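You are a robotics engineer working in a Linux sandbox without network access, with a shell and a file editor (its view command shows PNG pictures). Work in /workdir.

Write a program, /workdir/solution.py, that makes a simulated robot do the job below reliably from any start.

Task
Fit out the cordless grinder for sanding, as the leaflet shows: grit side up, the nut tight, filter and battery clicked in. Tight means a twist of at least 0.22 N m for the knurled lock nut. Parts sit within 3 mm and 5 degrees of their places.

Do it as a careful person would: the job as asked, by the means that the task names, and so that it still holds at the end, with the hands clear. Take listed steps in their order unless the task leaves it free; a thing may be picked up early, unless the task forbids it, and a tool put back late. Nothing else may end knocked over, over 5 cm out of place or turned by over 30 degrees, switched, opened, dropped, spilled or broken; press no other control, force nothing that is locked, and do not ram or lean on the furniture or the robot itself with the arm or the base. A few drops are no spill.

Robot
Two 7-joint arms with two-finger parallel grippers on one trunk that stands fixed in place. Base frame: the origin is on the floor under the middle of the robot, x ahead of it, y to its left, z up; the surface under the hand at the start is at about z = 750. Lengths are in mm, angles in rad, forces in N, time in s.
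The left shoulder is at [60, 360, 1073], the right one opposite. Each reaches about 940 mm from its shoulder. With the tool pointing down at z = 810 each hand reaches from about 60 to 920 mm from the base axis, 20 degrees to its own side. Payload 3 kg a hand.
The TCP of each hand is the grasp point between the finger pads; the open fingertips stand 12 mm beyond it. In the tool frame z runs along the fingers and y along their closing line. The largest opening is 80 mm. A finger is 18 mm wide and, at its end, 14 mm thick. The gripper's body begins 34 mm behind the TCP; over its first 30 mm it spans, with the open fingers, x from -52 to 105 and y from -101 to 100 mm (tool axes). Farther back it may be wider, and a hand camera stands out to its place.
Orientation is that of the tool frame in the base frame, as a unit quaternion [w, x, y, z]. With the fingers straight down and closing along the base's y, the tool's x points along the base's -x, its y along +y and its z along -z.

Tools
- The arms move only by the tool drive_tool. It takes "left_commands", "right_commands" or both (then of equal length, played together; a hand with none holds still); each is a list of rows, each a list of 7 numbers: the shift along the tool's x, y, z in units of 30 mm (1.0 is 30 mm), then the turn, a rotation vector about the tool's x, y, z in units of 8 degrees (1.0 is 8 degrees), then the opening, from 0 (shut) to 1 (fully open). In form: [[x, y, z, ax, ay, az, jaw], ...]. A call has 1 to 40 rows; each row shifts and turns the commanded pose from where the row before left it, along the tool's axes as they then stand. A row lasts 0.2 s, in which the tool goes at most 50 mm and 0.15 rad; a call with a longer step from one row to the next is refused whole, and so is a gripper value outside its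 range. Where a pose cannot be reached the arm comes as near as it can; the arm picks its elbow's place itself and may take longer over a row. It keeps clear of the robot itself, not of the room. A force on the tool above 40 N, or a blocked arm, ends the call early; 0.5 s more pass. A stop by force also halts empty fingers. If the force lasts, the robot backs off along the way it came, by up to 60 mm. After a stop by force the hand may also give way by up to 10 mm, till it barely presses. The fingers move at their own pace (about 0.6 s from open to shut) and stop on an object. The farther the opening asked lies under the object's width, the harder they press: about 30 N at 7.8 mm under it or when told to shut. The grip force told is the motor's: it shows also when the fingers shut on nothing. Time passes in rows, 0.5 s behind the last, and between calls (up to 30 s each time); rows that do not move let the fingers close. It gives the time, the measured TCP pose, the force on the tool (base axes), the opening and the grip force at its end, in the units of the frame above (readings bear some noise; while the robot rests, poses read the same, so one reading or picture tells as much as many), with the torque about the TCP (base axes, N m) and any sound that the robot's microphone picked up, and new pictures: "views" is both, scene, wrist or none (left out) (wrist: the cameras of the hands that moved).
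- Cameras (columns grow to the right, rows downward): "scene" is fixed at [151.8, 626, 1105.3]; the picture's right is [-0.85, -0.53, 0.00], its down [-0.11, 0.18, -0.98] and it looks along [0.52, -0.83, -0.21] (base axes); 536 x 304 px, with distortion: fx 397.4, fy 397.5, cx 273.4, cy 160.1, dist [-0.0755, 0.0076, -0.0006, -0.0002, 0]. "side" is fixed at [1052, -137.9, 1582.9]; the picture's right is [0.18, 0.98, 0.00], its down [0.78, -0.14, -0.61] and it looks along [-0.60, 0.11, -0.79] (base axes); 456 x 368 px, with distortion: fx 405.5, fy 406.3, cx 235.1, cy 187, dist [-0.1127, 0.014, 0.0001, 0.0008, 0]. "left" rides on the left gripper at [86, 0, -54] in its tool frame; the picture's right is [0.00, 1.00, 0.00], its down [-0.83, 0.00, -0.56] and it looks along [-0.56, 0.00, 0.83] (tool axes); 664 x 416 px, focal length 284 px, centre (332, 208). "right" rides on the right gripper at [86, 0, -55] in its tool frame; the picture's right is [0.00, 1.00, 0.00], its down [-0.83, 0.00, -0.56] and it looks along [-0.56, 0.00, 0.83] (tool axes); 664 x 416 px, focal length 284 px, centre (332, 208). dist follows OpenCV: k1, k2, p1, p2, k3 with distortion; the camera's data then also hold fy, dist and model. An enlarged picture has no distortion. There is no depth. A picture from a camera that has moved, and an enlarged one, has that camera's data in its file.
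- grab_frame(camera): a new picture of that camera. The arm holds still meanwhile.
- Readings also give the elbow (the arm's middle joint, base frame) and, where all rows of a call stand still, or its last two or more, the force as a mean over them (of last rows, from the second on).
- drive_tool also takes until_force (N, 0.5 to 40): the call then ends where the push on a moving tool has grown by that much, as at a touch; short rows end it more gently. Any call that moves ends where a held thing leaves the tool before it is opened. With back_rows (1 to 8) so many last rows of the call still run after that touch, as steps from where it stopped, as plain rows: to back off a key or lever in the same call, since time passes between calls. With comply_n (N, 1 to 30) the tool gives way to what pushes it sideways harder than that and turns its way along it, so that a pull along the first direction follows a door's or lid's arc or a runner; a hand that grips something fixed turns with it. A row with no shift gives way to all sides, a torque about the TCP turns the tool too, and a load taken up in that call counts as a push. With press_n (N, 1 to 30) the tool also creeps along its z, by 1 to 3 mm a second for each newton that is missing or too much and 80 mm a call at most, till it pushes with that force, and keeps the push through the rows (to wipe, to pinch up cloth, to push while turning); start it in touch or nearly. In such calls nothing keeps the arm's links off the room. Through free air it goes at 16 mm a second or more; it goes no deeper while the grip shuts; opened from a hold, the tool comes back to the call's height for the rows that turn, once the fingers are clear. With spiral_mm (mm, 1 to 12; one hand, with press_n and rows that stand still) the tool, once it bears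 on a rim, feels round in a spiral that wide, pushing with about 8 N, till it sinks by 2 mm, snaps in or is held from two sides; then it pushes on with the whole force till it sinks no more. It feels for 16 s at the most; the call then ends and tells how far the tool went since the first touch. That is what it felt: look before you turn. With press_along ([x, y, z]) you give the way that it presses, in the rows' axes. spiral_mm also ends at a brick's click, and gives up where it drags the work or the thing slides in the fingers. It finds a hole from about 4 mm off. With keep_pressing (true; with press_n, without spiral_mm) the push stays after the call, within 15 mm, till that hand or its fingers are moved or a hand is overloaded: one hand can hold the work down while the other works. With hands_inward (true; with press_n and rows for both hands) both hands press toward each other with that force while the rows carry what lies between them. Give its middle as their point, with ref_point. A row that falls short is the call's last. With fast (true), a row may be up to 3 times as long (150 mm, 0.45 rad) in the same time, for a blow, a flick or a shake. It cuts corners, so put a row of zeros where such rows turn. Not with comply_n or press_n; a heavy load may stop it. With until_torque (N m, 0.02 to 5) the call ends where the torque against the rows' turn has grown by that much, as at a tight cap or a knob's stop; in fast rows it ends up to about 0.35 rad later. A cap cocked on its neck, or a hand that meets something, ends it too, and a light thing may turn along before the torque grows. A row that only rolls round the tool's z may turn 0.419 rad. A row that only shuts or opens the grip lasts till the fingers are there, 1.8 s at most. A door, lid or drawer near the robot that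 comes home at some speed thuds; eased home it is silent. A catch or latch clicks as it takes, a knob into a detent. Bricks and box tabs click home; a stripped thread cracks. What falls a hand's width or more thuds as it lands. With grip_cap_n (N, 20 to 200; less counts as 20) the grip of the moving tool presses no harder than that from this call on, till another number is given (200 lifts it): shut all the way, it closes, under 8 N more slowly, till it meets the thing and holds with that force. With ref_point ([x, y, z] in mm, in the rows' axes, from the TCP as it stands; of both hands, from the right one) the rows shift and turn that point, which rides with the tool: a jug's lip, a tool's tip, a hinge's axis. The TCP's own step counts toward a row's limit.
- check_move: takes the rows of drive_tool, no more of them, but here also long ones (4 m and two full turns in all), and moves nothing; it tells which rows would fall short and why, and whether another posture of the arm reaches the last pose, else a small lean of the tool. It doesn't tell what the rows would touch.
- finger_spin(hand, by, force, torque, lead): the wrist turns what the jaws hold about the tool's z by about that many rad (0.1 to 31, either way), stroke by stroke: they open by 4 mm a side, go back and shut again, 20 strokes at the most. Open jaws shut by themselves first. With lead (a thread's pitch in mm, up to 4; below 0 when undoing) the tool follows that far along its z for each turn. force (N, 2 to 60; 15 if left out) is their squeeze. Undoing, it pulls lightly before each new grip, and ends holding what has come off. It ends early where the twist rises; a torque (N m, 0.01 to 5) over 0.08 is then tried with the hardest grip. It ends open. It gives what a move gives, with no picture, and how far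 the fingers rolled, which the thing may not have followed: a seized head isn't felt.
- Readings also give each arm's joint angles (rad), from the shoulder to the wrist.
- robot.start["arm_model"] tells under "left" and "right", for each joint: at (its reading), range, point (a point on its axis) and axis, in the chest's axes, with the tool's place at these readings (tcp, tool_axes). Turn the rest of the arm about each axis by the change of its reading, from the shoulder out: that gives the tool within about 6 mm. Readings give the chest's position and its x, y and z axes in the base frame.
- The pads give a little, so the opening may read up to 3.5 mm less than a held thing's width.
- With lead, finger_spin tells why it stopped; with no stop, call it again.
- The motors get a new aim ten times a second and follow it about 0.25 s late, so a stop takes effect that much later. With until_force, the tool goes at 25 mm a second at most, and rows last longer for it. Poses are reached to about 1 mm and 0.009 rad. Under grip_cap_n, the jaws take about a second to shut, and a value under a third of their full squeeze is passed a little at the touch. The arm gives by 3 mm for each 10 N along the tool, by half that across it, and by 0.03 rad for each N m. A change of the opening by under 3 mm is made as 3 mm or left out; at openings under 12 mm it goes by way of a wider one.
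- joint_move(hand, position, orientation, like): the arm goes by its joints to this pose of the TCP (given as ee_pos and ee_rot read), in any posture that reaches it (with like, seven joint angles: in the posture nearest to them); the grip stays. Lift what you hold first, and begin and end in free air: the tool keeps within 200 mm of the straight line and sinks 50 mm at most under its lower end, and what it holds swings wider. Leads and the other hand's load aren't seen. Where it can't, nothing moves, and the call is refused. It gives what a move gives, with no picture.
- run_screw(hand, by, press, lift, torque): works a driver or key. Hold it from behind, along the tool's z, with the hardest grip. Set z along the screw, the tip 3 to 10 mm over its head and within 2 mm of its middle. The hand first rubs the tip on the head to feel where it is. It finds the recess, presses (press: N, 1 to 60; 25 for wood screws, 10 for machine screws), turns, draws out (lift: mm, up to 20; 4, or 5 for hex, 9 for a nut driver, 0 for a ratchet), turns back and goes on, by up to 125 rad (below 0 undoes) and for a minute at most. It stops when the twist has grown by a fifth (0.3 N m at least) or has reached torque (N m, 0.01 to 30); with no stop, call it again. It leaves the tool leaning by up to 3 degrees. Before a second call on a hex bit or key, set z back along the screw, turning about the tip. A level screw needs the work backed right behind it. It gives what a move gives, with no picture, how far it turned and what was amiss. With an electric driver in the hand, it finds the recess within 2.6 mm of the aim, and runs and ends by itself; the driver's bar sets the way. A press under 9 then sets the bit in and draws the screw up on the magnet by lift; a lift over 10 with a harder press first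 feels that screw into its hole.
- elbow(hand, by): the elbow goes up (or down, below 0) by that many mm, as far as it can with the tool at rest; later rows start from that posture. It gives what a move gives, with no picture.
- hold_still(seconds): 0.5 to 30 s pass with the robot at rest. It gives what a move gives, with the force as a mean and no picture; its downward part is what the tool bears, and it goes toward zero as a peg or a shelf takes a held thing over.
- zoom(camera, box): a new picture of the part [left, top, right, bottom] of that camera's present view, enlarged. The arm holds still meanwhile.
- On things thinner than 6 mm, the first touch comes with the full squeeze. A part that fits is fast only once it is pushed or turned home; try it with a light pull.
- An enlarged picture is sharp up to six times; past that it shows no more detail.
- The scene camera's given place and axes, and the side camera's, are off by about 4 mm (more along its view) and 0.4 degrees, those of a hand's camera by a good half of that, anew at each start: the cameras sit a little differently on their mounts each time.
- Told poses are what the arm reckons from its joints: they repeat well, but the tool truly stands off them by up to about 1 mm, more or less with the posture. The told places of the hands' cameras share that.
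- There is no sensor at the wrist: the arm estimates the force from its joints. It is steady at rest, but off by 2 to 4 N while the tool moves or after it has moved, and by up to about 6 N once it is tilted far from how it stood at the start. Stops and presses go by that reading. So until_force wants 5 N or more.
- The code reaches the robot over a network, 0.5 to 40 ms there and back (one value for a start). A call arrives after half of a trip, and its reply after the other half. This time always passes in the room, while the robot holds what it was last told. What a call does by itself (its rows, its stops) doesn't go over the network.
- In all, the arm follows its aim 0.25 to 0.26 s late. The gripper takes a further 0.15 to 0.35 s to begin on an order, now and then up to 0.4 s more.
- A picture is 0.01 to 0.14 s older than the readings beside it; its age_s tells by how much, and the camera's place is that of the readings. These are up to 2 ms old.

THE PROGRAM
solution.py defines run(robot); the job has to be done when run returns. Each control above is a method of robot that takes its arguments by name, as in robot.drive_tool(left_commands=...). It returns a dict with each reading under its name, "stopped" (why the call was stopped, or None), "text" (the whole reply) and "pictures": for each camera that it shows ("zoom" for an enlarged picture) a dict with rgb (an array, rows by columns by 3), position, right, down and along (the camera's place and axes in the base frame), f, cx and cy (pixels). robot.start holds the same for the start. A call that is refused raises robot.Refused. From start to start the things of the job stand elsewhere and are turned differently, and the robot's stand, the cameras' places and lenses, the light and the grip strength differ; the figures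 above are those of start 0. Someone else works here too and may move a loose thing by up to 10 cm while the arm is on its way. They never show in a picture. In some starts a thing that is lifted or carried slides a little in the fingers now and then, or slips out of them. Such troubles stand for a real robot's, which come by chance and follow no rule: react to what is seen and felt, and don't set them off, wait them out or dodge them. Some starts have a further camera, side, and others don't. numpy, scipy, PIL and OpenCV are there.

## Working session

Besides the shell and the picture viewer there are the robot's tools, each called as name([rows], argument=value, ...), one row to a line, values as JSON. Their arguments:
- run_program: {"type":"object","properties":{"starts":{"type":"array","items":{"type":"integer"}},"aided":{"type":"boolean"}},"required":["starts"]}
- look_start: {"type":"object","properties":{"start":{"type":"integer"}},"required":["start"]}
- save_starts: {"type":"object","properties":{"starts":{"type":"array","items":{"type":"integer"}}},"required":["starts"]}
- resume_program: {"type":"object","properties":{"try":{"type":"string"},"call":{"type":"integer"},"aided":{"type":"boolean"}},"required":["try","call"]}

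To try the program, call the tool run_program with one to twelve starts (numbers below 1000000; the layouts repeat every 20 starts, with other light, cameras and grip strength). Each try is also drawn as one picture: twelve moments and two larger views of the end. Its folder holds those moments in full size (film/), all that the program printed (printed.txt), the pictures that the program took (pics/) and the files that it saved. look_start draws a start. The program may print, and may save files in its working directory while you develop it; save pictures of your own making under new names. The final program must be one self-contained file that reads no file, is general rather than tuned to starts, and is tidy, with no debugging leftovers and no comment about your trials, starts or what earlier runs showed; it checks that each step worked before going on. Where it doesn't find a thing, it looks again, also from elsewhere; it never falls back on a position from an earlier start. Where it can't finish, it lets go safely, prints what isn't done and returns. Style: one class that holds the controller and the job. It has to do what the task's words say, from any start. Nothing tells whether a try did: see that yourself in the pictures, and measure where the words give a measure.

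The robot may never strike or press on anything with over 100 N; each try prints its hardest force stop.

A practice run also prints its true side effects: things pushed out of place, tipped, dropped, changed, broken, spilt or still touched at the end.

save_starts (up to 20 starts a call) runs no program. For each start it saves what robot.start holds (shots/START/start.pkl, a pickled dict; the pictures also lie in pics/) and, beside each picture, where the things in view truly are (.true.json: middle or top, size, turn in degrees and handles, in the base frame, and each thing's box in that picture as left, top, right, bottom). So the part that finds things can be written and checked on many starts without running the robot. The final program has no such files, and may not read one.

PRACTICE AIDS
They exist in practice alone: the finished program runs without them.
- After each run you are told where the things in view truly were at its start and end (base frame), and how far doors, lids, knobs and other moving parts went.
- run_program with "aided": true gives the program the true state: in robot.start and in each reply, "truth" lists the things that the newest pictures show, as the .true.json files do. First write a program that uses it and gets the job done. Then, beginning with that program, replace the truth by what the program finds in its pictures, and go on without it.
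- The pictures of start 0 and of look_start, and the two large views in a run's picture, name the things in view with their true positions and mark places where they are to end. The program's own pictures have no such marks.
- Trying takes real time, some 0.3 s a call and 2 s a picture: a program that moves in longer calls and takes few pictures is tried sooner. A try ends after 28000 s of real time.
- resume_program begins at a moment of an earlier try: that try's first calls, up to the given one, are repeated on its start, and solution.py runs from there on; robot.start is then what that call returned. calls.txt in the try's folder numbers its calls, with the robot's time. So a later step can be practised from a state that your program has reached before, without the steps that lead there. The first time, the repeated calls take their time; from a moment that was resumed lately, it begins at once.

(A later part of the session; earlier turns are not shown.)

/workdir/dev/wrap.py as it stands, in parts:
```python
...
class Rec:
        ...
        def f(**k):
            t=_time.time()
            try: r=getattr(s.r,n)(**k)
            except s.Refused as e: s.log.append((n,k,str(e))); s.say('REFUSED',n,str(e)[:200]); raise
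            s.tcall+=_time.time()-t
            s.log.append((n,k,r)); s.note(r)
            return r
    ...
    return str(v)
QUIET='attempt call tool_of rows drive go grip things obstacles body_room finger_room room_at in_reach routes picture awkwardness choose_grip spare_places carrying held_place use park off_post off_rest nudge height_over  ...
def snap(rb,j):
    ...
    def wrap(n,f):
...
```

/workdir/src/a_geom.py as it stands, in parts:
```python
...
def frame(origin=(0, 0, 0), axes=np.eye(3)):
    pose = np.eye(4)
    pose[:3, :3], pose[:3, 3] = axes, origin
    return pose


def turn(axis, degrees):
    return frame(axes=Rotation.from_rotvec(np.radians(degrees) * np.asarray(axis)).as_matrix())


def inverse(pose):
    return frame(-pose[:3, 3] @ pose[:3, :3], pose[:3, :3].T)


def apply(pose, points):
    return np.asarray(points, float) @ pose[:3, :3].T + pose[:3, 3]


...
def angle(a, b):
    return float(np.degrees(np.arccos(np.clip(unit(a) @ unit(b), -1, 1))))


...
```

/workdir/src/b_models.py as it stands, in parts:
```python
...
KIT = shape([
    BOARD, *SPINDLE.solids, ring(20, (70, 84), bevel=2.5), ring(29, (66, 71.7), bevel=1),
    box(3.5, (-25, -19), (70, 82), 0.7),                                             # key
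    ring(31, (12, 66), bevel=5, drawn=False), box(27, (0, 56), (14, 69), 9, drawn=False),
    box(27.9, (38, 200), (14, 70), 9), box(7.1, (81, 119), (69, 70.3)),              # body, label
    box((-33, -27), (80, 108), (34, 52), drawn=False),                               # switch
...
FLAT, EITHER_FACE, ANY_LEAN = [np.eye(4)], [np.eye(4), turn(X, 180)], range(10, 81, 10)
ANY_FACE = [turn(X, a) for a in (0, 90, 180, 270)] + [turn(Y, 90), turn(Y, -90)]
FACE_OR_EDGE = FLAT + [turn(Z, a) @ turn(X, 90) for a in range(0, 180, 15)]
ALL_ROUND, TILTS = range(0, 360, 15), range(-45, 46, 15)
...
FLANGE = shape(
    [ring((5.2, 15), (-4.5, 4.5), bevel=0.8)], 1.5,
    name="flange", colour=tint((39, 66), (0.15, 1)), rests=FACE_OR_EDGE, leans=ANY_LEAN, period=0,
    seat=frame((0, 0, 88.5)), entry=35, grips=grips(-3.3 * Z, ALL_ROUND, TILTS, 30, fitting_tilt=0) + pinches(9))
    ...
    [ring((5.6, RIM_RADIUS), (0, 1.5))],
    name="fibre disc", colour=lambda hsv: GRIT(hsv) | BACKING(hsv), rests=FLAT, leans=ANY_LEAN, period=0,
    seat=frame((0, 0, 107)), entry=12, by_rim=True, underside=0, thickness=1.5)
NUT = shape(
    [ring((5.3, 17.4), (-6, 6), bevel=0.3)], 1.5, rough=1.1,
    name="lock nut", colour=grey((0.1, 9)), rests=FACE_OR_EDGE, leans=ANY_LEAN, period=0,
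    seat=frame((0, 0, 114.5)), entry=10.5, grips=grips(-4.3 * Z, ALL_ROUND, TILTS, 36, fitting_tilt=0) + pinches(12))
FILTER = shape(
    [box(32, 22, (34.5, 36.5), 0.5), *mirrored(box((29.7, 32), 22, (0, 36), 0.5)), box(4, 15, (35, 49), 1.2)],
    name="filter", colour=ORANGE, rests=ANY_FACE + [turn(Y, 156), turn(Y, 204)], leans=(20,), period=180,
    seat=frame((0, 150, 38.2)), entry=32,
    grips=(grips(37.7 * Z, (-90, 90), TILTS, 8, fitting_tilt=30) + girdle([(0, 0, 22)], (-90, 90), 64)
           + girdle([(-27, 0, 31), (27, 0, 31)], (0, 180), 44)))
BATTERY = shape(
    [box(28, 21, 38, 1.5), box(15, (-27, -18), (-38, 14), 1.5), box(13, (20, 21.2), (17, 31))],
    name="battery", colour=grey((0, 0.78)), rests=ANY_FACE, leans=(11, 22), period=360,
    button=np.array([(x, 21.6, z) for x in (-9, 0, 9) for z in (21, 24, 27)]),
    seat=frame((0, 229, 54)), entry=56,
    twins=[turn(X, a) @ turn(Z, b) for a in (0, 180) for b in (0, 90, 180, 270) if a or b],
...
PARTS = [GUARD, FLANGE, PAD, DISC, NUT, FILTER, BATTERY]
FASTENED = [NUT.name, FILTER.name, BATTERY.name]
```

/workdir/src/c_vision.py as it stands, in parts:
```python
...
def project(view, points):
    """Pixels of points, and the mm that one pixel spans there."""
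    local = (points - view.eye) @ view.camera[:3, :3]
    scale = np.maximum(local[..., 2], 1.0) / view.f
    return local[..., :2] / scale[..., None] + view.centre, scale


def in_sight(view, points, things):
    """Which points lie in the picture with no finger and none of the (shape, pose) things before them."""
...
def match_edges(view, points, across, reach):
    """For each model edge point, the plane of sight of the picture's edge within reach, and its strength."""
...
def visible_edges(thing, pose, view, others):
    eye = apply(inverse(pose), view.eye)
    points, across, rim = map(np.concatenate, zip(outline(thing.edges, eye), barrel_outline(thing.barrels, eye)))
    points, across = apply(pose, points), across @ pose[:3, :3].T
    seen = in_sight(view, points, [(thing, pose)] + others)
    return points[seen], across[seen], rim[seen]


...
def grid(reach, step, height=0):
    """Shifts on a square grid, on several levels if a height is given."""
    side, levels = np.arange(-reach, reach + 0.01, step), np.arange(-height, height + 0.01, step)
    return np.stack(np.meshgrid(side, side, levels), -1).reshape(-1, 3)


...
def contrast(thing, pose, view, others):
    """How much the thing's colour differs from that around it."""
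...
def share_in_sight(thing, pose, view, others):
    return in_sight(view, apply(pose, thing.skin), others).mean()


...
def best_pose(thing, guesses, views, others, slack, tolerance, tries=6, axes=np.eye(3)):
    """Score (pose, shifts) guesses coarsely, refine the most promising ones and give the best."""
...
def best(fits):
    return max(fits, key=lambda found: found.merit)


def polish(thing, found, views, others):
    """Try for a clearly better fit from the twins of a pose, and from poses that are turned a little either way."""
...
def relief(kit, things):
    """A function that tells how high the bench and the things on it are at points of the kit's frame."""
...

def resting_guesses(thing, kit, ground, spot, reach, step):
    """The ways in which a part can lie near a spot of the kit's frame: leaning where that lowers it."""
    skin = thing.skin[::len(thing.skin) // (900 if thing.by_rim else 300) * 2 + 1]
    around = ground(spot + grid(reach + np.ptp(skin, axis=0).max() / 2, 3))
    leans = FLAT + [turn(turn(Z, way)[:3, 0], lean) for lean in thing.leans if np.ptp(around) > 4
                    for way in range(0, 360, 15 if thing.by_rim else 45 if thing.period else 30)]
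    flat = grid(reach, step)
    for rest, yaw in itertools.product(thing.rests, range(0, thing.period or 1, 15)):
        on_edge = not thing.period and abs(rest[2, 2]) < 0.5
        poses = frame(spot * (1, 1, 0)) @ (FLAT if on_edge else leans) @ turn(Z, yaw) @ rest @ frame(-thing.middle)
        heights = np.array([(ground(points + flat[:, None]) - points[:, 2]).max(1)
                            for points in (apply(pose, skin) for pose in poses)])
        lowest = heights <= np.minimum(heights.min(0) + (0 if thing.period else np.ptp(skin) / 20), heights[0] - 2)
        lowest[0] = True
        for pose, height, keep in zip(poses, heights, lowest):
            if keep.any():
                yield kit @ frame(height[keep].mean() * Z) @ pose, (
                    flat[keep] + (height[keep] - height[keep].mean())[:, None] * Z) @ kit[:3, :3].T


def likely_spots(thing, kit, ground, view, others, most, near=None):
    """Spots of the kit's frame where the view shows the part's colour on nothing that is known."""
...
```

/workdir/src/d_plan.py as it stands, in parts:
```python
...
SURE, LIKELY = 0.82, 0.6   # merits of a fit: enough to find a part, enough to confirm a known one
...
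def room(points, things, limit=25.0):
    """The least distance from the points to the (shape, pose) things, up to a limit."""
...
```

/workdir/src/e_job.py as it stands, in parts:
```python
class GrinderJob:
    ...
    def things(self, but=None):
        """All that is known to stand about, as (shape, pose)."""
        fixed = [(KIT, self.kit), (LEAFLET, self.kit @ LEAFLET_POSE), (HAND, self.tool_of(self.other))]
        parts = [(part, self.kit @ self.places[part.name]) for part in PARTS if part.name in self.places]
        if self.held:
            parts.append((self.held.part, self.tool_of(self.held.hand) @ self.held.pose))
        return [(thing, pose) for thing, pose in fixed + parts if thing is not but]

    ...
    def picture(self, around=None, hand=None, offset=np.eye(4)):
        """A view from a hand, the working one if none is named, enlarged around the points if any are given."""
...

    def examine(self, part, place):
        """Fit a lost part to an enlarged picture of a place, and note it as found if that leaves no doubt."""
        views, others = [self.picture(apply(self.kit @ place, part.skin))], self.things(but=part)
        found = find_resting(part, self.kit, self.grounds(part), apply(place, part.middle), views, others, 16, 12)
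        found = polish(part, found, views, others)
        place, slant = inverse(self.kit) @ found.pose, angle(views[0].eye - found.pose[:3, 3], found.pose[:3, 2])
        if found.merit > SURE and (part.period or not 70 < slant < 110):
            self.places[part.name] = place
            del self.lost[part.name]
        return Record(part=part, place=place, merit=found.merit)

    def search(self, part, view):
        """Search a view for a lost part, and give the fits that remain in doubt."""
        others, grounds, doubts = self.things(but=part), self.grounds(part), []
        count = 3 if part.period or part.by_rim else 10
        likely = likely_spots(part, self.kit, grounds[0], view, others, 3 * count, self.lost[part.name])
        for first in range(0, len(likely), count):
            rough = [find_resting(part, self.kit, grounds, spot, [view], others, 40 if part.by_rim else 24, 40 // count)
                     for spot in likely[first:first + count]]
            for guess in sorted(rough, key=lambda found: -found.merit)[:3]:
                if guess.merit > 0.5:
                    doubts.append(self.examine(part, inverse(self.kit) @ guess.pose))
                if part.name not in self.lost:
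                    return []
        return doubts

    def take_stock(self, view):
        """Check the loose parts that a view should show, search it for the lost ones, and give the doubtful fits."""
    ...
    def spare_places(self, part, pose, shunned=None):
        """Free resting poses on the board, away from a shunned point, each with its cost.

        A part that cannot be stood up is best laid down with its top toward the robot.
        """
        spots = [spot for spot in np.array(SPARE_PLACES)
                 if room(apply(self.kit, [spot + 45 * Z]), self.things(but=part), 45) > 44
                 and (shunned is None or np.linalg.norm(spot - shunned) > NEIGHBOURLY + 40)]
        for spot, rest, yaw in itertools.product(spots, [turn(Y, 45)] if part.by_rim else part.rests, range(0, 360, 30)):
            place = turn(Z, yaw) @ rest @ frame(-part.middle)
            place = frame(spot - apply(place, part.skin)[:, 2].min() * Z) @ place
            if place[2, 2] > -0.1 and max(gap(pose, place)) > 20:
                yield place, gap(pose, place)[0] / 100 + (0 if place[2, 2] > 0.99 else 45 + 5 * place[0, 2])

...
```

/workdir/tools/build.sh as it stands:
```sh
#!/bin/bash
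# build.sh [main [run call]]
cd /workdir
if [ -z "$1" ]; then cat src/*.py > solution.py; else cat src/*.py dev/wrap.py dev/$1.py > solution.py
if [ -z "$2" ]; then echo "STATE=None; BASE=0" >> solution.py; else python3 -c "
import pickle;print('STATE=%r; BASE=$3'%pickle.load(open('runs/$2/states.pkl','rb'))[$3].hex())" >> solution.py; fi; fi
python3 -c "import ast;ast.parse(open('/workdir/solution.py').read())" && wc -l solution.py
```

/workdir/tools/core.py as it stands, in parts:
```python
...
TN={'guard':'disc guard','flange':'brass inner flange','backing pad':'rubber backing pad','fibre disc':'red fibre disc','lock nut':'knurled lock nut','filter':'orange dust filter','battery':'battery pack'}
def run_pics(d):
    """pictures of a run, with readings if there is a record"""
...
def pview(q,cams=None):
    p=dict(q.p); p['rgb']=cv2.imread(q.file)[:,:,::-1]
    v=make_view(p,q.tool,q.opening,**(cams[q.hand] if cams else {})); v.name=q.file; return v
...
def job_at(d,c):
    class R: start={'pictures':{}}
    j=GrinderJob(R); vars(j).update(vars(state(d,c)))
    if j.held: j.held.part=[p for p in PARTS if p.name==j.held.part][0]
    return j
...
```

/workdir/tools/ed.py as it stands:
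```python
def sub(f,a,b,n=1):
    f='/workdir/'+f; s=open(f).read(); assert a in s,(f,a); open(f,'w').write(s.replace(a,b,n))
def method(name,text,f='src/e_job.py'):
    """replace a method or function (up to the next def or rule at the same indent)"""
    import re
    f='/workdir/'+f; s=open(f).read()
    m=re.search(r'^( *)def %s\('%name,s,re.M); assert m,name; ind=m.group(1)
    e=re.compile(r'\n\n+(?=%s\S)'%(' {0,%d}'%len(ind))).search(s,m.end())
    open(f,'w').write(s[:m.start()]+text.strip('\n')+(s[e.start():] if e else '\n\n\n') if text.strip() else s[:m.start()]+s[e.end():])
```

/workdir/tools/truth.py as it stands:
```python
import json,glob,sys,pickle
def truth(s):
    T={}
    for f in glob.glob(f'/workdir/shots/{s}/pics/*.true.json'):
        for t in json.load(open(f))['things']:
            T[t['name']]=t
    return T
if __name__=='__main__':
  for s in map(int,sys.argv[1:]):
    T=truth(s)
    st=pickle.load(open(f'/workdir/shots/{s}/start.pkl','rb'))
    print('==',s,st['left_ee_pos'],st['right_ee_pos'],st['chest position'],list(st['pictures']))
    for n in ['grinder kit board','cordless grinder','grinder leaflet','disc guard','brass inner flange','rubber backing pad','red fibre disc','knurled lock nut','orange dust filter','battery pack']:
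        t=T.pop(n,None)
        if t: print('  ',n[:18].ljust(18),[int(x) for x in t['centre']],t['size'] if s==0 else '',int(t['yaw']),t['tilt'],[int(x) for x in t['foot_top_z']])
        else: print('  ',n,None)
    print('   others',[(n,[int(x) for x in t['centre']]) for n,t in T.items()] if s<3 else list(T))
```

```bash
cd /workdir && cat > tools/t_peak.py <<'EOF'
exec(open('/workdir/tools/core.py').read())
import re
rows=[]
def peak(thing,pose,view,others,d=3.5):
    P,A,rim=visible_edges(thing,pose,view,others)
    if not len(P): return 0,0
    w=np.where(rim,1,.4); out=[]
    for s in [np.zeros(3)]+[d*view.camera[:3,:3]@turn(Z,a)[:3,0] for a in range(0,360,45)]:
        pl,st,sc=match_edges(view,P+s,A,0.7)
        miss=((P+s-view.eye)*pl).sum(1)
        out.append((np.sqrt(st)*np.exp(-(miss/(thing.rough+sc))**2))@w/w.sum())
    return out[0],max(out[1:]),np.mean(out[1:])
for s in (46,42,10,9,61,73):
    d='/workdir/runs/039_start%d'%s; Q={q.call:q for q in run_pics(d)}; tr={}
    for q in Q.values(): tr.update(q.truth)
    for l in open(d+'/log.txt'):
        m=re.match(r'\[(\d+)\] +examine (\D+) <.*place=<\[(.*?)\] \[(.*?)\]> merit=([\d.]+)',l)
        if not m or float(m[5])<0.72: continue
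        c=int(m[1])+1; part=[p for p in PARTS if p.name==m[2]][0]
        j=job_at(d,c-1); v=pview(Q[c],j.cameras)
        pose=j.kit@frame(np.array(m[3].split(),float))@turn(np.array(m[4].split(),float),1)
        err=np.linalg.norm(apply(pose,part.middle)-tr[TN[part.name]]['centre'])
        o=j.things(but=part); p=peak(part,pose,v,o)
        slant=angle(v.eye-pose[:3,3],pose[:3,2])
        rows.append((part.name,err<6,s,c,float(m[5]),*p,slant,contrast(part,pose,v,o),m[3]))
for r in sorted(rows): print('%-8s %5s %d c%3d m%.2f s%.2f max%.2f mean%.2f slant %3.0f con %.2f %s'%r)
EOF
python3 tools/t_peak.py 2>&1 | awk '$0 ~ /True/ || $0 ~ /m0.[89]/' | cut -c1-110 | head -120; grep -E "FOUND|PHANTOM" runs/039_start{46,42,10}/log.txt | grep -E "nut|battery|PHANTOM" | cut -c1-190
```

```text
battery   True 9 c 14 m0.98 s0.97 max0.59 mean0.38 slant  90 con 2.24 -40.5 349.5  20.8
battery   True 10 c 14 m0.94 s0.94 max0.54 mean0.32 slant 120 con 4.86 -20.5 409.8  16.6
battery   True 42 c 16 m0.96 s0.97 max0.49 mean0.27 slant  94 con 3.75  42.8 431.8  11.6
battery   True 46 c 20 m0.93 s0.93 max0.63 mean0.50 slant 101 con 3.37  -5.5 454.7   7.7
battery   True 61 c 14 m0.94 s0.94 max0.53 mean0.43 slant 116 con 3.56 -32.7 416.6  15.2
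battery   True 73 c 14 m0.96 s0.97 max0.69 mean0.54 slant  10 con 6.27 -39.9 329.3  37.3
filter    True 9 c 32 m0.97 s0.96 max0.57 mean0.35 slant  34 con 3.76  105.2 -105.4    0. 
filter    True 10 c 32 m0.92 s0.91 max0.66 mean0.49 slant  33 con 3.95  104.6 -105.7    0.3
filter    True 42 c 31 m0.98 s0.98 max0.62 mean0.41 slant  34 con 3.85  105.4 -105.2    0.1
filter    True 46 c 37 m0.92 s0.93 max0.53 mean0.29 slant  33 con 3.79  103.7 -105.8   -0.2
filter    True 61 c 30 m0.96 s0.97 max0.62 mean0.42 slant  33 con 3.75  104.9 -105.7   -0.4
filter    True 73 c 31 m0.95 s0.94 max0.66 mean0.49 slant  34 con 3.81  105.  -104.9   -0.3
flange   False 10 c 57 m0.84 s0.88 max0.85 mean0.68 slant  90 con 3.86 -136.4   -2.8   -3.2
flange    True 9 c 24 m0.95 s0.95 max0.35 mean0.28 slant  43 con 7.98 -162.5   69.6  -13.6
flange    True 10 c 24 m0.93 s0.93 max0.35 mean0.28 slant  47 con 5.25 -147.8   33.5  -13.6
flange    True 42 c 34 m0.96 s0.96 max0.44 mean0.31 slant  13 con 4.06  -84.1 -162.2    4.7
flange    True 46 c 30 m0.98 s0.97 max0.43 mean0.27 slant  26 con 3.45 -68.3 218.9   4.4
flange    True 61 c 33 m0.96 s0.96 max0.46 mean0.41 slant  11 con 5.66 -156.6 -130.6  -13.5
flange    True 73 c 41 m0.94 s0.94 max0.52 mean0.46 slant  10 con 6.06 -167.3  -95.1  -13.5
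guard     True 9 c 13 m0.91 s0.91 max0.40 mean0.36 slant  19 con 4.98  41.4 376.   -0.5
guard     True 10 c 13 m0.90 s0.90 max0.38 mean0.32 slant  30 con 4.39 106.4 309.9  -0.2
guard     True 42 c 15 m0.95 s0.95 max0.48 mean0.40 slant  30 con 4.72 105.4 309.8   0.2
guard     True 46 c 13 m0.96 s0.96 max0.41 mean0.38 slant  33 con 6.01 104.3 421.9 -13.9
guard     True 61 c 13 m0.94 s0.93 max0.55 mean0.52 slant  38 con 5.48  64.6 451.7 -11.1
guard     True 73 c 13 m0.96 s0.96 max0.57 mean0.52 slant  30 con 5.41 105.3 309.2  -0.6
lock nut False 9 c 16 m0.82 s0.79 max0.79 mean0.40 slant  91 con 2.88 -136.3  119.4    0.1
lock nut False 9 c 17 m0.83 s0.84 max0.85 mean0.49 slant  91 con 3.03 -136.    52.1    0. 
lock nut False 9 c 20 m0.92 s0.91 max0.88 mean0.75 slant  78 con 4.68 -24.5 496.8   0.3
lock nut False 9 c 33 m0.93 s0.92 max0.79 mean0.38 slant  89 con 1.40 -126.9 -228.4   -0.7
lock nut False 9 c 36 m0.90 s0.90 max0.85 mean0.35 slant  91 con 1.67 -115.8 -267.3   -0.5
lock nut False 9 c 37 m0.83 s0.79 max0.81 mean0.45 slant  89 con 3.03 -135.1   21.1   18.9
lock nut False 9 c 39 m0.81 s0.82 max0.77 mean0.44 slant  87 con 3.07 -136.7  -36.6    0.5
lock nut False 9 c 49 m0.83 s0.83 max0.78 mean0.61 slant  89 con 1.08 -10.7 129.2  89.9
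lock nut False 9 c 50 m0.81 s0.79 max0.78 mean0.40 slant  91 con 2.99 -136.4  103.1   -1.1
lock nut False 9 c 53 m0.98 s0.98 max0.94 mean0.33 slant  89 con 0.86 -129.2 -223.7   -0.2
lock nut False 9 c 54 m0.86 s0.87 max0.80 mean0.47 slant  89 con 6.51  32.7 172.5  68.2
lock nut False 9 c 55 m0.80 s0.79 max0.77 mean0.60 slant  89 con 1.04 -10.7 129.2  89.9
lock nut False 9 c 63 m0.81 s0.80 max0.74 mean0.52 slant  88 con 3.39 -112.1 -210.    -1.4
lock nut False 9 c 70 m0.91 s0.92 max0.85 mean0.73 slant  76 con 6.74 -34.2 498.3  -0.5
lock nut False 9 c 73 m0.93 s0.93 max0.86 mean0.65 slant  91 con 2.32 -23.8 223.2  71.9
lock nut False 9 c 74 m0.89 s0.88 max0.90 mean0.72 slant  75 con 3.65 100.9 505.5  -0.8
lock nut False 9 c 75 m0.81 s0.79 max0.77 mean0.36 slant  89 con 3.75 -28.8 571.6  -0.5
lock nut False 9 c 76 m0.80 s0.81 max0.78 mean0.46 slant  91 con 2.89 -23.  168.7  88.9
lock nut False 9 c 78 m0.80 s0.81 max0.77 mean0.37 slant  90 con 4.24 -28.8 571.6  -0.6
lock nut False 9 c 98 m0.93 s0.93 max0.86 mean0.70 slant  76 con 4.80 -54.5 498.9  -1.3
lock nut False 9 c 99 m0.94 s0.93 max0.88 mean0.73 slant  81 con 4.10 -53.7 498.6  -0.7
lock nut False 9 c100 m0.92 s0.91 max0.92 mean0.75 slant  77 con 3.97  56.3 504.2  -0.4
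lock nut False 9 c101 m0.93 s0.92 max0.88 mean0.73 slant  76 con 3.99  95.7 505.8  -0.6
lock nut False 9 c102 m0.91 s0.89 max0.86 mean0.72 slant  76 con 4.12  81.1 505.   -0.3
lock nut False 10 c 17 m0.90 s0.89 max0.85 mean0.76 slant  80 con 4.56 -43.9 497.9  -0.4
lock nut False 10 c 19 m0.92 s0.93 max0.91 mean0.78 slant  81 con 3.69  37.  501.8  -0.2
lock nut False 10 c 23 m0.88 s0.90 max0.84 mean0.76 slant  80 con 3.65  18.3 500.6   0.4
lock nut False 10 c 33 m0.95 s0.96 max0.89 mean0.56 slant  89 con 0.87 -113.1 -228.2   -0.4
lock nut False 10 c 40 m0.90 s0.89 max0.86 mean0.73 slant  80 con 3.24 -32.7 499.7  -0.8
lock nut False 10 c 41 m0.90 s0.91 max0.85 mean0.72 slant  80 con 3.40 -53.3 498.4  -0.6
lock nut False 10 c 42 m0.93 s0.91 max0.89 mean0.69 slant  89 con 3.84 -15.4 498.4  -0.2
lock nut False 10 c 44 m0.90 s0.91 max0.88 mean0.71 slant  77 con 3.49  94.8 505.9  -0.5
lock nut False 42 c 19 m0.81 s0.81 max0.80 mean0.39 slant  91 con 3.20 -136.1  120.5    0.2
lock nut False 42 c 20 m0.95 s0.95 max0.93 mean0.85 slant  89 con 4.00  81.8 501.1   0.3
lock nut False 42 c 21 m0.91 s0.90 max0.86 mean0.79 slant  85 con 2.52 108.5 508.3  -0.6
lock nut False 42 c 22 m0.90 s0.91 max0.88 mean0.76 slant  74 con 5.76 -31.  497.1  -0.2
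lock nut False 42 c 32 m0.96 s0.96 max0.86 mean0.45 slant  90 con 1.14 -112.3 -227.8   -0.4
lock nut False 42 c 40 m0.94 s0.90 max0.89 mean0.76 slant  76 con 3.57 -10.3 500.6  -0.3
lock nut False 42 c 41 m0.92 s0.92 max0.89 mean0.76 slant  76 con 3.51  -2.7 500.8  -0.3
lock nut False 42 c 43 m0.93 s0.94 max0.92 mean0.76 slant  76 con 4.47  96.2 505.8  -0.6
lock nut False 42 c 44 m0.80 s0.76 max0.74 mean0.44 slant  89 con 1.98   5.9 224.   67.6
lock nut False 42 c 45 m0.93 s0.92 max0.90 mean0.78 slant  77 con 5.02 -54.1 498.7  -0.8
lock nut False 42 c 46 m0.80 s0.74 max0.73 mean0.46 slant  89 con 2.31   5.  225.2  71.8
lock nut False 42 c 47 m0.93 s0.91 max0.89 mean0.75 slant  76 con 4.31  93.9 505.5  -0.3
lock nut False 46 c 24 m0.91 s0.90 max0.89 mean0.81 slant 101 con 3.53 -36.4 487.3  -0.1
lock nut False 46 c 26 m0.83 s0.84 max0.68 mean0.50 slant  93 con 3.01 -28.  221.4  77.9
lock nut False 46 c 27 m0.91 s0.91 max0.88 mean0.74 slant 103 con 4.70  92.8 501.9   0.8
lock nut False 46 c 28 m0.93 s0.92 max0.90 mean0.72 slant  81 con 3.41 -34.8 487.9  -0.7
lock nut False 46 c 29 m0.93 s0.92 max0.91 mean0.80 slant  92 con 4.07 -52.8 493.6  -0.7
lock nut False 46 c 38 m0.98 s0.97 max0.88 mean0.41 slant  89 con 0.82 -113.6 -228.2    0.3
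lock nut False 46 c 46 m0.96 s0.96 max0.93 mean0.82 slant  91 con 1.39 -13.5 496.2   0.3
lock nut False 46 c 47 m0.94 s0.94 max0.92 mean0.79 slant  94 con 2.97 -16.8 497.1   0.3
lock nut False 46 c 48 m0.90 s0.90 max0.91 mean0.60 slant  91 con 1.69 -24.7 426.1  -0.5
lock nut False 46 c 49 m0.91 s0.92 max0.89 mean0.75 slant  94 con 3.55 -13.8 497.4  -0.3
lock nut False 46 c 50 m0.92 s0.92 max0.90 mean0.78 slant  77 con 3.75 -51.5 499.1  -1.2
lock nut False 46 c 51 m0.91 s0.89 max0.91 mean0.72 slant  78 con 4.73 100.1 505.5  -0.7
lock nut False 46 c 54 m0.83 s0.86 max0.59 mean0.51 slant  97 con 3.13 -33.8 223.9  71.7
lock nut False 61 c 15 m0.80 s0.80 max0.65 mean0.56 slant  94 con 2.41  10.4 218.6  71.9
lock nut False 61 c 18 m0.83 s0.83 max0.66 mean0.59 slant  94 con 2.22  10.1 218.8  72.9
lock nut False 61 c 19 m0.95 s0.94 max0.95 mean0.86 slant  89 con 4.23 -44.8 495.4  -0.5
lock nut False 61 c 20 m0.91 s0.87 max0.90 mean0.77 slant  77 con 4.00  33.5 500.4  -0.6
lock nut False 61 c 31 m0.96 s0.96 max0.87 mean0.48 slant  90 con 0.93 -112.7 -228.3   -0.3
lock nut False 61 c 40 m0.91 s0.92 max0.91 mean0.79 slant  77 con 4.13 -49.5 497.9  -0.5
lock nut False 61 c 41 m0.93 s0.92 max0.91 mean0.78 slant  78 con 4.38 -53.7 499.   -0.6
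lock nut False 61 c 44 m0.90 s0.90 max0.87 mean0.78 slant  78 con 3.64  62.3 505.2  -0.4
lock nut False 61 c 45 m0.92 s0.92 max0.91 mean0.78 slant  85 con 4.13  78.8 505.2  -0.6
lock nut False 61 c 46 m0.94 s0.94 max0.92 mean0.79 slant  85 con 4.44  78.8 505.2  -0.6
lock nut False 61 c 47 m0.82 s0.82 max0.79 mean0.51 slant  89 con 2.16 -135.4  217.5   17.1
lock nut False 73 c 15 m0.85 s0.84 max0.70 mean0.61 slant  94 con 2.47  10.6 218.2  72.2
lock nut False 73 c 17 m0.92 s0.91 max0.93 mean0.81 slant  77 con 4.64 -24.9 496.1  -0.2
lock nut False 73 c 18 m0.81 s0.81 max0.59 mean0.56 slant  87 con 2.69  10.2 221.3  77.5
lock nut False 73 c 20 m0.94 s0.95 max0.95 mean0.85 slant  81 con 3.72  35.7 500.6  -0.6
lock nut False 73 c 22 m0.94 s0.94 max0.87 mean0.80 slant  80 con 5.03 -52.2 496.2  -0.8
lock nut False 73 c 32 m0.96 s0.95 max0.91 mean0.57 slant  90 con 0.85 -112.4 -227.4   -0.7
lock nut False 73 c 35 m0.80 s0.83 max0.79 mean0.47 slant  87 con 0.58 -128.  -270.9   -0.4
lock nut False 73 c 36 m0.92 s0.92 max0.85 mean0.51 slant  90 con 1.29 -114.7 -266.2   -0.4
lock nut False 73 c 50 m0.90 s0.88 max0.81 mean0.46 slant  85 con 0.62 -129.9 -219.2    9.4
lock nut False 73 c 52 m0.91 s0.92 max0.85 mean0.59 slant  89 con 6.60  35.6 174.5  63.6
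lock nut False 73 c 53 m0.82 s0.81 max0.76 mean0.69 slant  41 con 5.75 -53.9 497.5  -0.6
lock nut False 73 c 59 m0.95 s0.93 max0.89 mean0.80 slant  76 con 4.33  35.6 502.9  -0.1
lock nut False 73 c 60 m0.96 s0.93 max0.91 mean0.82 slant 101 con 3.07 -20.3 501.4  -0.6
lock nut False 73 c 61 m0.93 s0.92 max0.88 mean0.82 slant  78 con 3.98  53.3 504.8  -1.1
lock nut False 73 c 62 m0.93 s0.92 max0.91 mean0.80 slant 106 con 4.10  87.6 505.7  -0.6
lock nut False 73 c 67 m0.86 s0.87 max0.80 mean0.63 slant  89 con 2.00   6.  224.5  67.6
lock nut  True 9 c 92 m0.89 s0.89 max0.48 mean0.35 slant  14 con 4.08  31.  -77.8   5.9
lock nut  True 10 c 34 m0.87 s0.88 max0.60 mean0.47 slant  12 con 4.89 -36.  -97.4   6.2
lock nut  True 42 c 33 m0.90 s0.88 max0.44 mean0.35 slant  23 con 4.32   25.  -105.9    6. 
lock nut  True 46 c 39 m0.89 s0.86 max0.39 mean0.29 slant  29 con 6.21  69.3 -45.3   6. 
lock nut  True 61 c 32 m0.89 s0.91 max0.48 mean0.41 slant  32 con 6.07  86.5 -43.5   5.9
runs/039_start46/log.txt:[39] FOUND lock nut merit 0.00 at [ 675.62 -225.06  773.89] yaw -87.2 tilt 2.3 | err [-0.38 -0.06 -0.11] true yaw 58.0 tilt 0
runs/039_start46/log.txt:[39] FOUND battery merit 0.00 at [600.98 278.02 776.61] yaw 92.5 tilt 89.8 | err [ 0.98  1.02 -1.39] true yaw 93.0 tilt 90
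runs/039_start42/log.txt:[34] FOUND lock nut merit 0.00 at [ 631.17 -135.28  773.89] yaw -89.7 tilt 2.7 | err [ 1.17  0.72 -0.11] true yaw 57.0 tilt 0
runs/039_start42/log.txt:[34] FOUND battery merit 0.00 at [645.49 403.35 783.01] yaw 88.5 tilt 82.7 | err [-1.51  1.35 -0.99] true yaw 90.0 tilt 83
runs/039_start10/log.txt:[34] FOUND lock nut merit 0.00 at [ 619.64 -226.9   773.71] yaw -89.8 tilt 0.2 | err [-0.36  0.1  -0.29] true yaw -78.0 tilt 0
runs/039_start10/log.txt:[34] FOUND battery merit 0.00 at [634.34 281.66 787.5 ] yaw 90.5 tilt 113.3 | err [ 0.34  0.66 -0.5 ] true yaw 90.0 tilt 113
```

```bash
cd /workdir && cat > /tmp/e.py <<'EOF'
exec(open('/workdir/tools/ed.py').read())
V='src/c_vision.py'
method('resting_guesses','''
def resting_guesses(thing, rests, kit, ground, spot, reach, step):
    """The ways in which a part can lie near a spot of the kit's frame: leaning where that lowers it."""
    skin = thing.skin[::len(thing.skin) // (900 if thing.by_rim else 300) * 2 + 1]
    around = ground(spot + grid(reach + np.ptp(skin, axis=0).max() / 2, 3))
    leans = FLAT + [turn(turn(Z, way)[:3, 0], lean) for lean in thing.leans
                    for way in range(0, 360, 15 if thing.by_rim else 45 if thing.period else 30)
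                    if np.ptp(around) > 4 and rests is not ON_EDGE]
    flat = grid(reach, step)
    for rest, yaw in itertools.product(rests, range(0, thing.period or 1, 15)):
        poses = frame(spot * (1, 1, 0)) @ leans @ turn(Z, yaw) @ rest @ frame(-thing.middle)
        heights = np.array([(ground(points + flat[:, None]) - points[:, 2]).max(1)
                            for points in (apply(pose, skin) for pose in poses)])
        lowest = heights <= np.minimum(heights.min(0) + (0 if thing.period else np.ptp(skin) / 20), heights[0] - 2)
        lowest[0] = True
        for pose, height, keep in zip(poses, heights, lowest):
            if keep.any():
                yield kit @ frame(height[keep].mean() * Z) @ pose, (
                    flat[keep] + (height[keep] - height[keep].mean())[:, None] * Z) @ kit[:3, :3].T
''',V)
method('find_resting','''
def distinctness(thing, pose, view, others):
    """How much better a pose meets the picture's edges than it would if shifted: little on stripes or rough things."""
    points, across, rim = visible_edges(thing, pose, view, others)
    if not len(points):
        return 0.0
    worth, tolerance, supports = np.where(rim, 1.0, 0.4), thing.rough + project(view, points)[1], []
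    for way in [0 * X] + [(view.camera @ turn(Z, a))[:3, 0] for a in range(0, 360, 45)]:
        shifted = points + max(3.5, 2.5 * tolerance.mean()) * way
        planes, strength, _ = match_edges(view, shifted, across, 0.7)
        miss = ((shifted - view.eye) * planes).sum(1)
        supports.append(np.sqrt(strength) * np.exp(-(miss / tolerance) ** 2) @ worth / worth.sum())
    return supports[0] - max(supports[1:])


def find_resting(thing, kit, ways, spot, view, others, reach, tries):
    """The best pose of a part that lies within reach of a spot, in one of the (ground, rests) ways."""
    step, fits = 2 if np.ptp(thing.skin) < 50 else 4, []
    around = spot + grid(reach + np.ptp(thing.skin) / 2, 3)
    for ground, rests in {(ground(around).tobytes(), id(rests)): (ground, rests) for ground, rests in ways}.values():
        guesses = resting_guesses(thing, rests, kit, ground, spot, reach, step)
        found = best_pose(thing, guesses, [view], others, (5, 5, 1.5, 1, 1, 10), 0.75 * step, tries)
        found = polish(thing, found, [view], others) if reach < 20 else found
        found.merit *= min(1.0, 0.55 + 2 * distinctness(thing, found.pose, view, others))
        if room(apply(found.pose, thing.skin), others) < -4 or share_in_sight(thing, found.pose, view, others) < 0.6:
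            found.merit *= 0.5
        fits.append(found)
    return best(fits)
''',V)
sub('src/b_models.py','''FACE_OR_EDGE = FLAT + [turn(Z, a) @ turn(X, 90) for a in range(0, 180, 15)]''','''ON_EDGE = [turn(Z, a) @ turn(X, 90) for a in range(0, 180, 15)]''')
sub('src/b_models.py','rests=FACE_OR_EDGE','rests=FLAT',2)
method('grounds','''
    def ways_to_lie(self, part):
        """A lost part's (ground, rests): one that has been elsewhere before may lie on other parts, or on its edge."""
        bare = relief(self.kit, [(KIT, self.kit)])
        if self.lost[part.name] is None:
            return [(bare, part.rests)]
        heaped = relief(self.kit, [(thing, pose) for thing, pose in self.things(but=part)
                                   if thing is KIT or hasattr(thing, "seat")])
        return [(heaped, part.rests), (bare, part.rests)] + [(bare, ON_EDGE)] * is_small_ring(part)
''')
method('examine','''
    def examine(self, part, place):
        """Fit a lost part to an enlarged picture of a place, and note it as found if that leaves no doubt."""
        view, others = self.picture(apply(self.kit @ place, part.skin)), self.things(but=part)
        found = find_resting(part, self.kit, self.ways_to_lie(part), apply(place, part.middle), view, others, 16, 12)
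        place, slant = inverse(self.kit) @ found.pose, angle(view.eye - found.pose[:3, 3], found.pose[:3, 2])
        if found.merit > SURE and (part.period or not 70 < slant < 110):
            self.places[part.name] = place
            del self.lost[part.name]
        return Record(part=part, place=place, merit=found.merit)
''')
method('search','''
    def search(self, part, view):
        """Search a view for a lost part, and give the fits that remain in doubt."""
        others, ways, doubts = self.things(but=part), self.ways_to_lie(part), []
        count = 10 if is_small_ring(part) else 3
        likely = likely_spots(part, self.kit, ways[0][0], view, others, 3 * count, self.lost[part.name])
        for first in range(0, len(likely), count):
            rough = [find_resting(part, self.kit, ways, spot, view, others, 40 if part.by_rim else 24, 40 // count)
                     for spot in likely[first:first + count]]
            for guess in sorted(rough, key=lambda found: -found.merit)[:3]:
                if guess.merit > 0.5:
                    doubts.append(self.examine(part, inverse(self.kit) @ guess.pose))
                if part.name not in self.lost:
                    return []
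        return doubts
''')
sub('src/b_models.py','''FASTENED = [NUT.name, FILTER.name, BATTERY.name]
''','''FASTENED = [NUT.name, FILTER.name, BATTERY.name]


def is_small_ring(part):
    return part is FLANGE or part is NUT

''')
sub('src/e_job.py','''        for spot, rest, yaw in itertools.product(spots, [turn(Y, 45)] if part.by_rim else part.rests, range(0, 360, 30)):
''','''        rests = [turn(Y, 45)] if part.by_rim else part.rests + ON_EDGE[:1] * is_small_ring(part)
        for spot, rest, yaw in itertools.product(spots, rests, range(0, 360, 30)):
''')
sub('dev/wrap.py',"shows grounds","shows ways_to_lie")
EOF
python3 /tmp/e.py; tail -5 src/b_models.py
cat > tools/t_search.py <<'EOF'
exec(open('/workdir/tools/core.py').read())
# rough search on the whole views of a run: rank of the true spot
import re
for d in sys.argv[1:]:
    d='/workdir/runs/'+d; Q={q.call:q for q in run_pics(d)}; tr={}
    for q in Q.values(): tr.update(q.truth)
    seen=set()
    for l in open(d+'/log.txt'):
        m=re.match(r'\[(\d+)\] +(search|examine) (\D+?) (view|<\[(.*?)\] \[(.*?)\]>)',l)
        if 'FOUND' in l: break
        if not m: continue
        c=int(m[1]); part=[p for p in PARTS if p.name==m[3]][0]; j=job_at(d,c); T=tr[TN[part.name]]['centre']; t=time.time()
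        o=j.things(but=part); ways=j.ways_to_lie(part)
        if m[2]=='search':
            cc=max(k for k in Q if k<=c and not Q[k].zoom); v=pview(Q[cc],j.cameras)
            if not in_sight(v,np.array([T],float)+5*Z,o)[0]: continue
            count=10 if is_small_ring(part) else 3
            L=likely_spots(part,j.kit,ways[0][0],v,o,3*count)[:count]
            R=[find_resting(part,j.kit,ways,s,v,o,24,40//count) for s in L]
            print(d[-8:],c,'rough',part.name,['%s%.2f'%('*'*int(np.linalg.norm(apply(f.pose,part.middle)-T)<12),f.merit) for f in R],'%.0fs'%(time.time()-t),flush=True)
        else:
            place=frame(np.array(m[5].split(),float))@turn(np.array(m[6].split(),float),1)
            if np.linalg.norm(apply(j.kit@place,part.middle)-T)>25: continue
            v=pview(Q[c+1],j.cameras); f=find_resting(part,j.kit,ways,apply(place,part.middle),v,o,16,12)
            print(d[-8:],c,'exam',part.name,'%.2f err %.1f'%(f.merit,np.linalg.norm(apply(f.pose,part.middle)-T)),'%.0fs'%(time.time()-t),flush=True)
EOF
(timeout 560 python3 tools/t_search.py 039_start9 039_start46 039_start10 > /tmp/a.txt 2>&1 &  timeout 560 python3 tools/t_search.py 039_start73 039_start61 039_start42 > /tmp/b.txt 2>&1; wait); cat /tmp/a.txt /tmp/b.txt | tr -d "',"
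```

```text
def is_small_ring(part):
    return part is FLANGE or part is NUT



9_start9 12 rough guard [0.32 *0.77 0.35] 7s
9_start9 12 exam guard 0.91 err 3.1 3s
9_start9 13 rough battery [*0.92 0.43 0.34] 8s
9_start9 13 exam battery 0.98 err 2.8 3s
9_start9 23 rough flange [*0.96 0.31 0.08 0.24 0.18 0.15 0.09 0.09 0.01 0.11] 3s
9_start9 23 exam flange 0.95 err 3.5 1s
9_start9 31 rough filter [*0.91 *0.09 0.43] 2s
9_start9 31 exam filter 0.97 err 0.9 2s
9_start9 32 rough lock nut [0.42 *0.71 0.51 0.30 0.45 0.52 0.12 0.39 0.34 0.39] 3s
9_start9 48 rough lock nut [0.29 0.38 0.36 0.42 0.34 0.33 0.37 0.38 0.40 0.05] 3s
9_start9 91 rough lock nut [0.33 0.64 0.33 0.38 *0.88 0.60 0.36 0.54 0.15 0.40] 3s
9_start9 91 exam lock nut 0.89 err 0.8 1s
_start46 12 rough guard [*0.83 0.36 0.32] 7s
_start46 12 exam guard 0.96 err 1.5 3s
_start46 13 rough battery [0.43 0.48 0.43] 9s
_start46 19 exam battery 0.93 err 0.8 2s
_start46 29 rough flange [*0.91 0.44 0.12 0.24 0.37 0.10 0.19 0.15 0.17 0.18] 3s
_start46 29 exam flange 0.98 err 2.4 1s
_start46 36 rough filter [*0.90 0.36 0.46] 2s
_start46 36 exam filter 0.92 err 0.9 1s
_start46 37 rough lock nut [*0.77 0.35 0.53 0.41 0.29 0.31 0.26 0.33 0.50 0.33] 3s
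_start46 38 exam lock nut 0.91 err 0.5 1s
_start10 12 rough guard [0.28 0.35 *0.71] 7s
_start10 12 exam guard 0.90 err 2.1 3s
_start10 13 rough battery [*0.81 0.47 0.37] 9s
_start10 13 exam battery 0.94 err 2.2 3s
_start10 23 rough flange [*0.88 0.05 0.19 0.25 0.12 0.21 0.21 0.10 0.07 0.08] 2s
_start10 23 exam flange 0.93 err 1.5 1s
_start10 31 rough filter [*0.94 *0.20 0.44] 2s
_start10 31 exam filter 0.91 err 0.8 1s
_start10 32 rough lock nut [0.37 0.58 0.41 0.24 *0.93 0.36 0.33 0.48 0.50 0.43] 3s
_start10 33 exam lock nut 0.88 err 0.6 1s
_start73 12 rough guard [0.33 *0.83 0.27] 7s
_start73 12 exam guard 0.96 err 1.5 3s
_start73 13 rough battery [*0.96 0.36 0.29] 8s
_start73 13 exam battery 0.96 err 0.9 2s
_start73 30 rough filter [*0.91 0.51 *0.57] 2s
_start73 30 exam filter 0.94 err 2.0 1s
_start73 31 rough lock nut [0.31 0.69 0.48 0.40 0.52 *0.75 0.44 0.40 0.31 0.02] 3s
_start73 40 rough flange [*0.91 0.09 0.19 0.07 0.09 0.13 0.10 0.50 0.12 0.09] 2s
_start73 40 exam flange 0.94 err 1.5 1s
_start73 48 rough lock nut [0.26 0.19 0.26 0.35 0.34 0.26 0.32 0.42 0.42 0.49] 3s
_start61 12 rough guard [0.41 *0.67 0.41] 7s
_start61 12 exam guard 0.94 err 1.2 3s
_start61 13 rough battery [*0.85 0.38 0.38] 9s
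_start61 13 exam battery 0.96 err 1.5 3s
_start61 29 rough filter [*0.90 0.47 0.54] 2s
_start61 29 exam filter 0.96 err 2.1 1s
_start61 30 rough lock nut [*0.87 0.54 0.44 0.26 0.40 0.43 0.44 0.31 0.04 0.46] 3s
_start61 31 exam lock nut 0.90 err 1.6 1s
_start61 32 rough flange [*0.90 0.05 0.17 0.00 0.02 0.08 0.34 0.19 0.08 0.17] 2s
_start61 32 exam flange 0.96 err 1.3 1s
_start42 12 rough guard [0.33 0.36 0.33] 7s
_start42 14 exam guard 0.95 err 0.7 3s
_start42 15 rough battery [*0.58 0.49 0.40] 9s
_start42 15 exam battery 0.96 err 2.4 3s
_start42 30 rough filter [*0.93 0.37 *0.06] 2s
_start42 30 exam filter 0.98 err 1.9 1s
_start42 31 rough lock nut [0.60 0.39 0.47 0.40 0.16 *0.92 0.54 0.16 0.00 0.49] 3s
_start42 32 exam lock nut 0.91 err 1.3 1s
_start42 33 rough flange [*0.94 0.10 0.52 0.10 0.02 0.07 0.00 0.04 0.07 0.10] 2s
_start42 33 exam flange 0.96 err 1.6 0s
```

```bash
cd /workdir && cat > /tmp/e.py <<'EOF'
exec(open('/workdir/tools/ed.py').read())
sub('src/c_vision.py','''        found.merit *= min(1.0, 0.55 + 2 * distinctness(thing, found.pose, view, others))
''','''        if is_small_ring(thing):
            found.merit *= min(1.0, 0.55 + 2 * distinctness(thing, found.pose, view, others))
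''')
EOF
python3 /tmp/e.py; python3 - <<'EOF'
s=open('/workdir/src/b_models.py').read().rstrip('\n')+'\n\n\n'; open('/workdir/src/b_models.py','w').write(s)
EOF
tools/build.sh m_all; df -h /workdir | tail -1; free -m | head -2
```

```text
1976 solution.py
/dev/vda        252G  2.1G   80G   3% /
               total        used        free      shared  buff/cache   available
Mem:            3984         343        3544          13         316        3640
```

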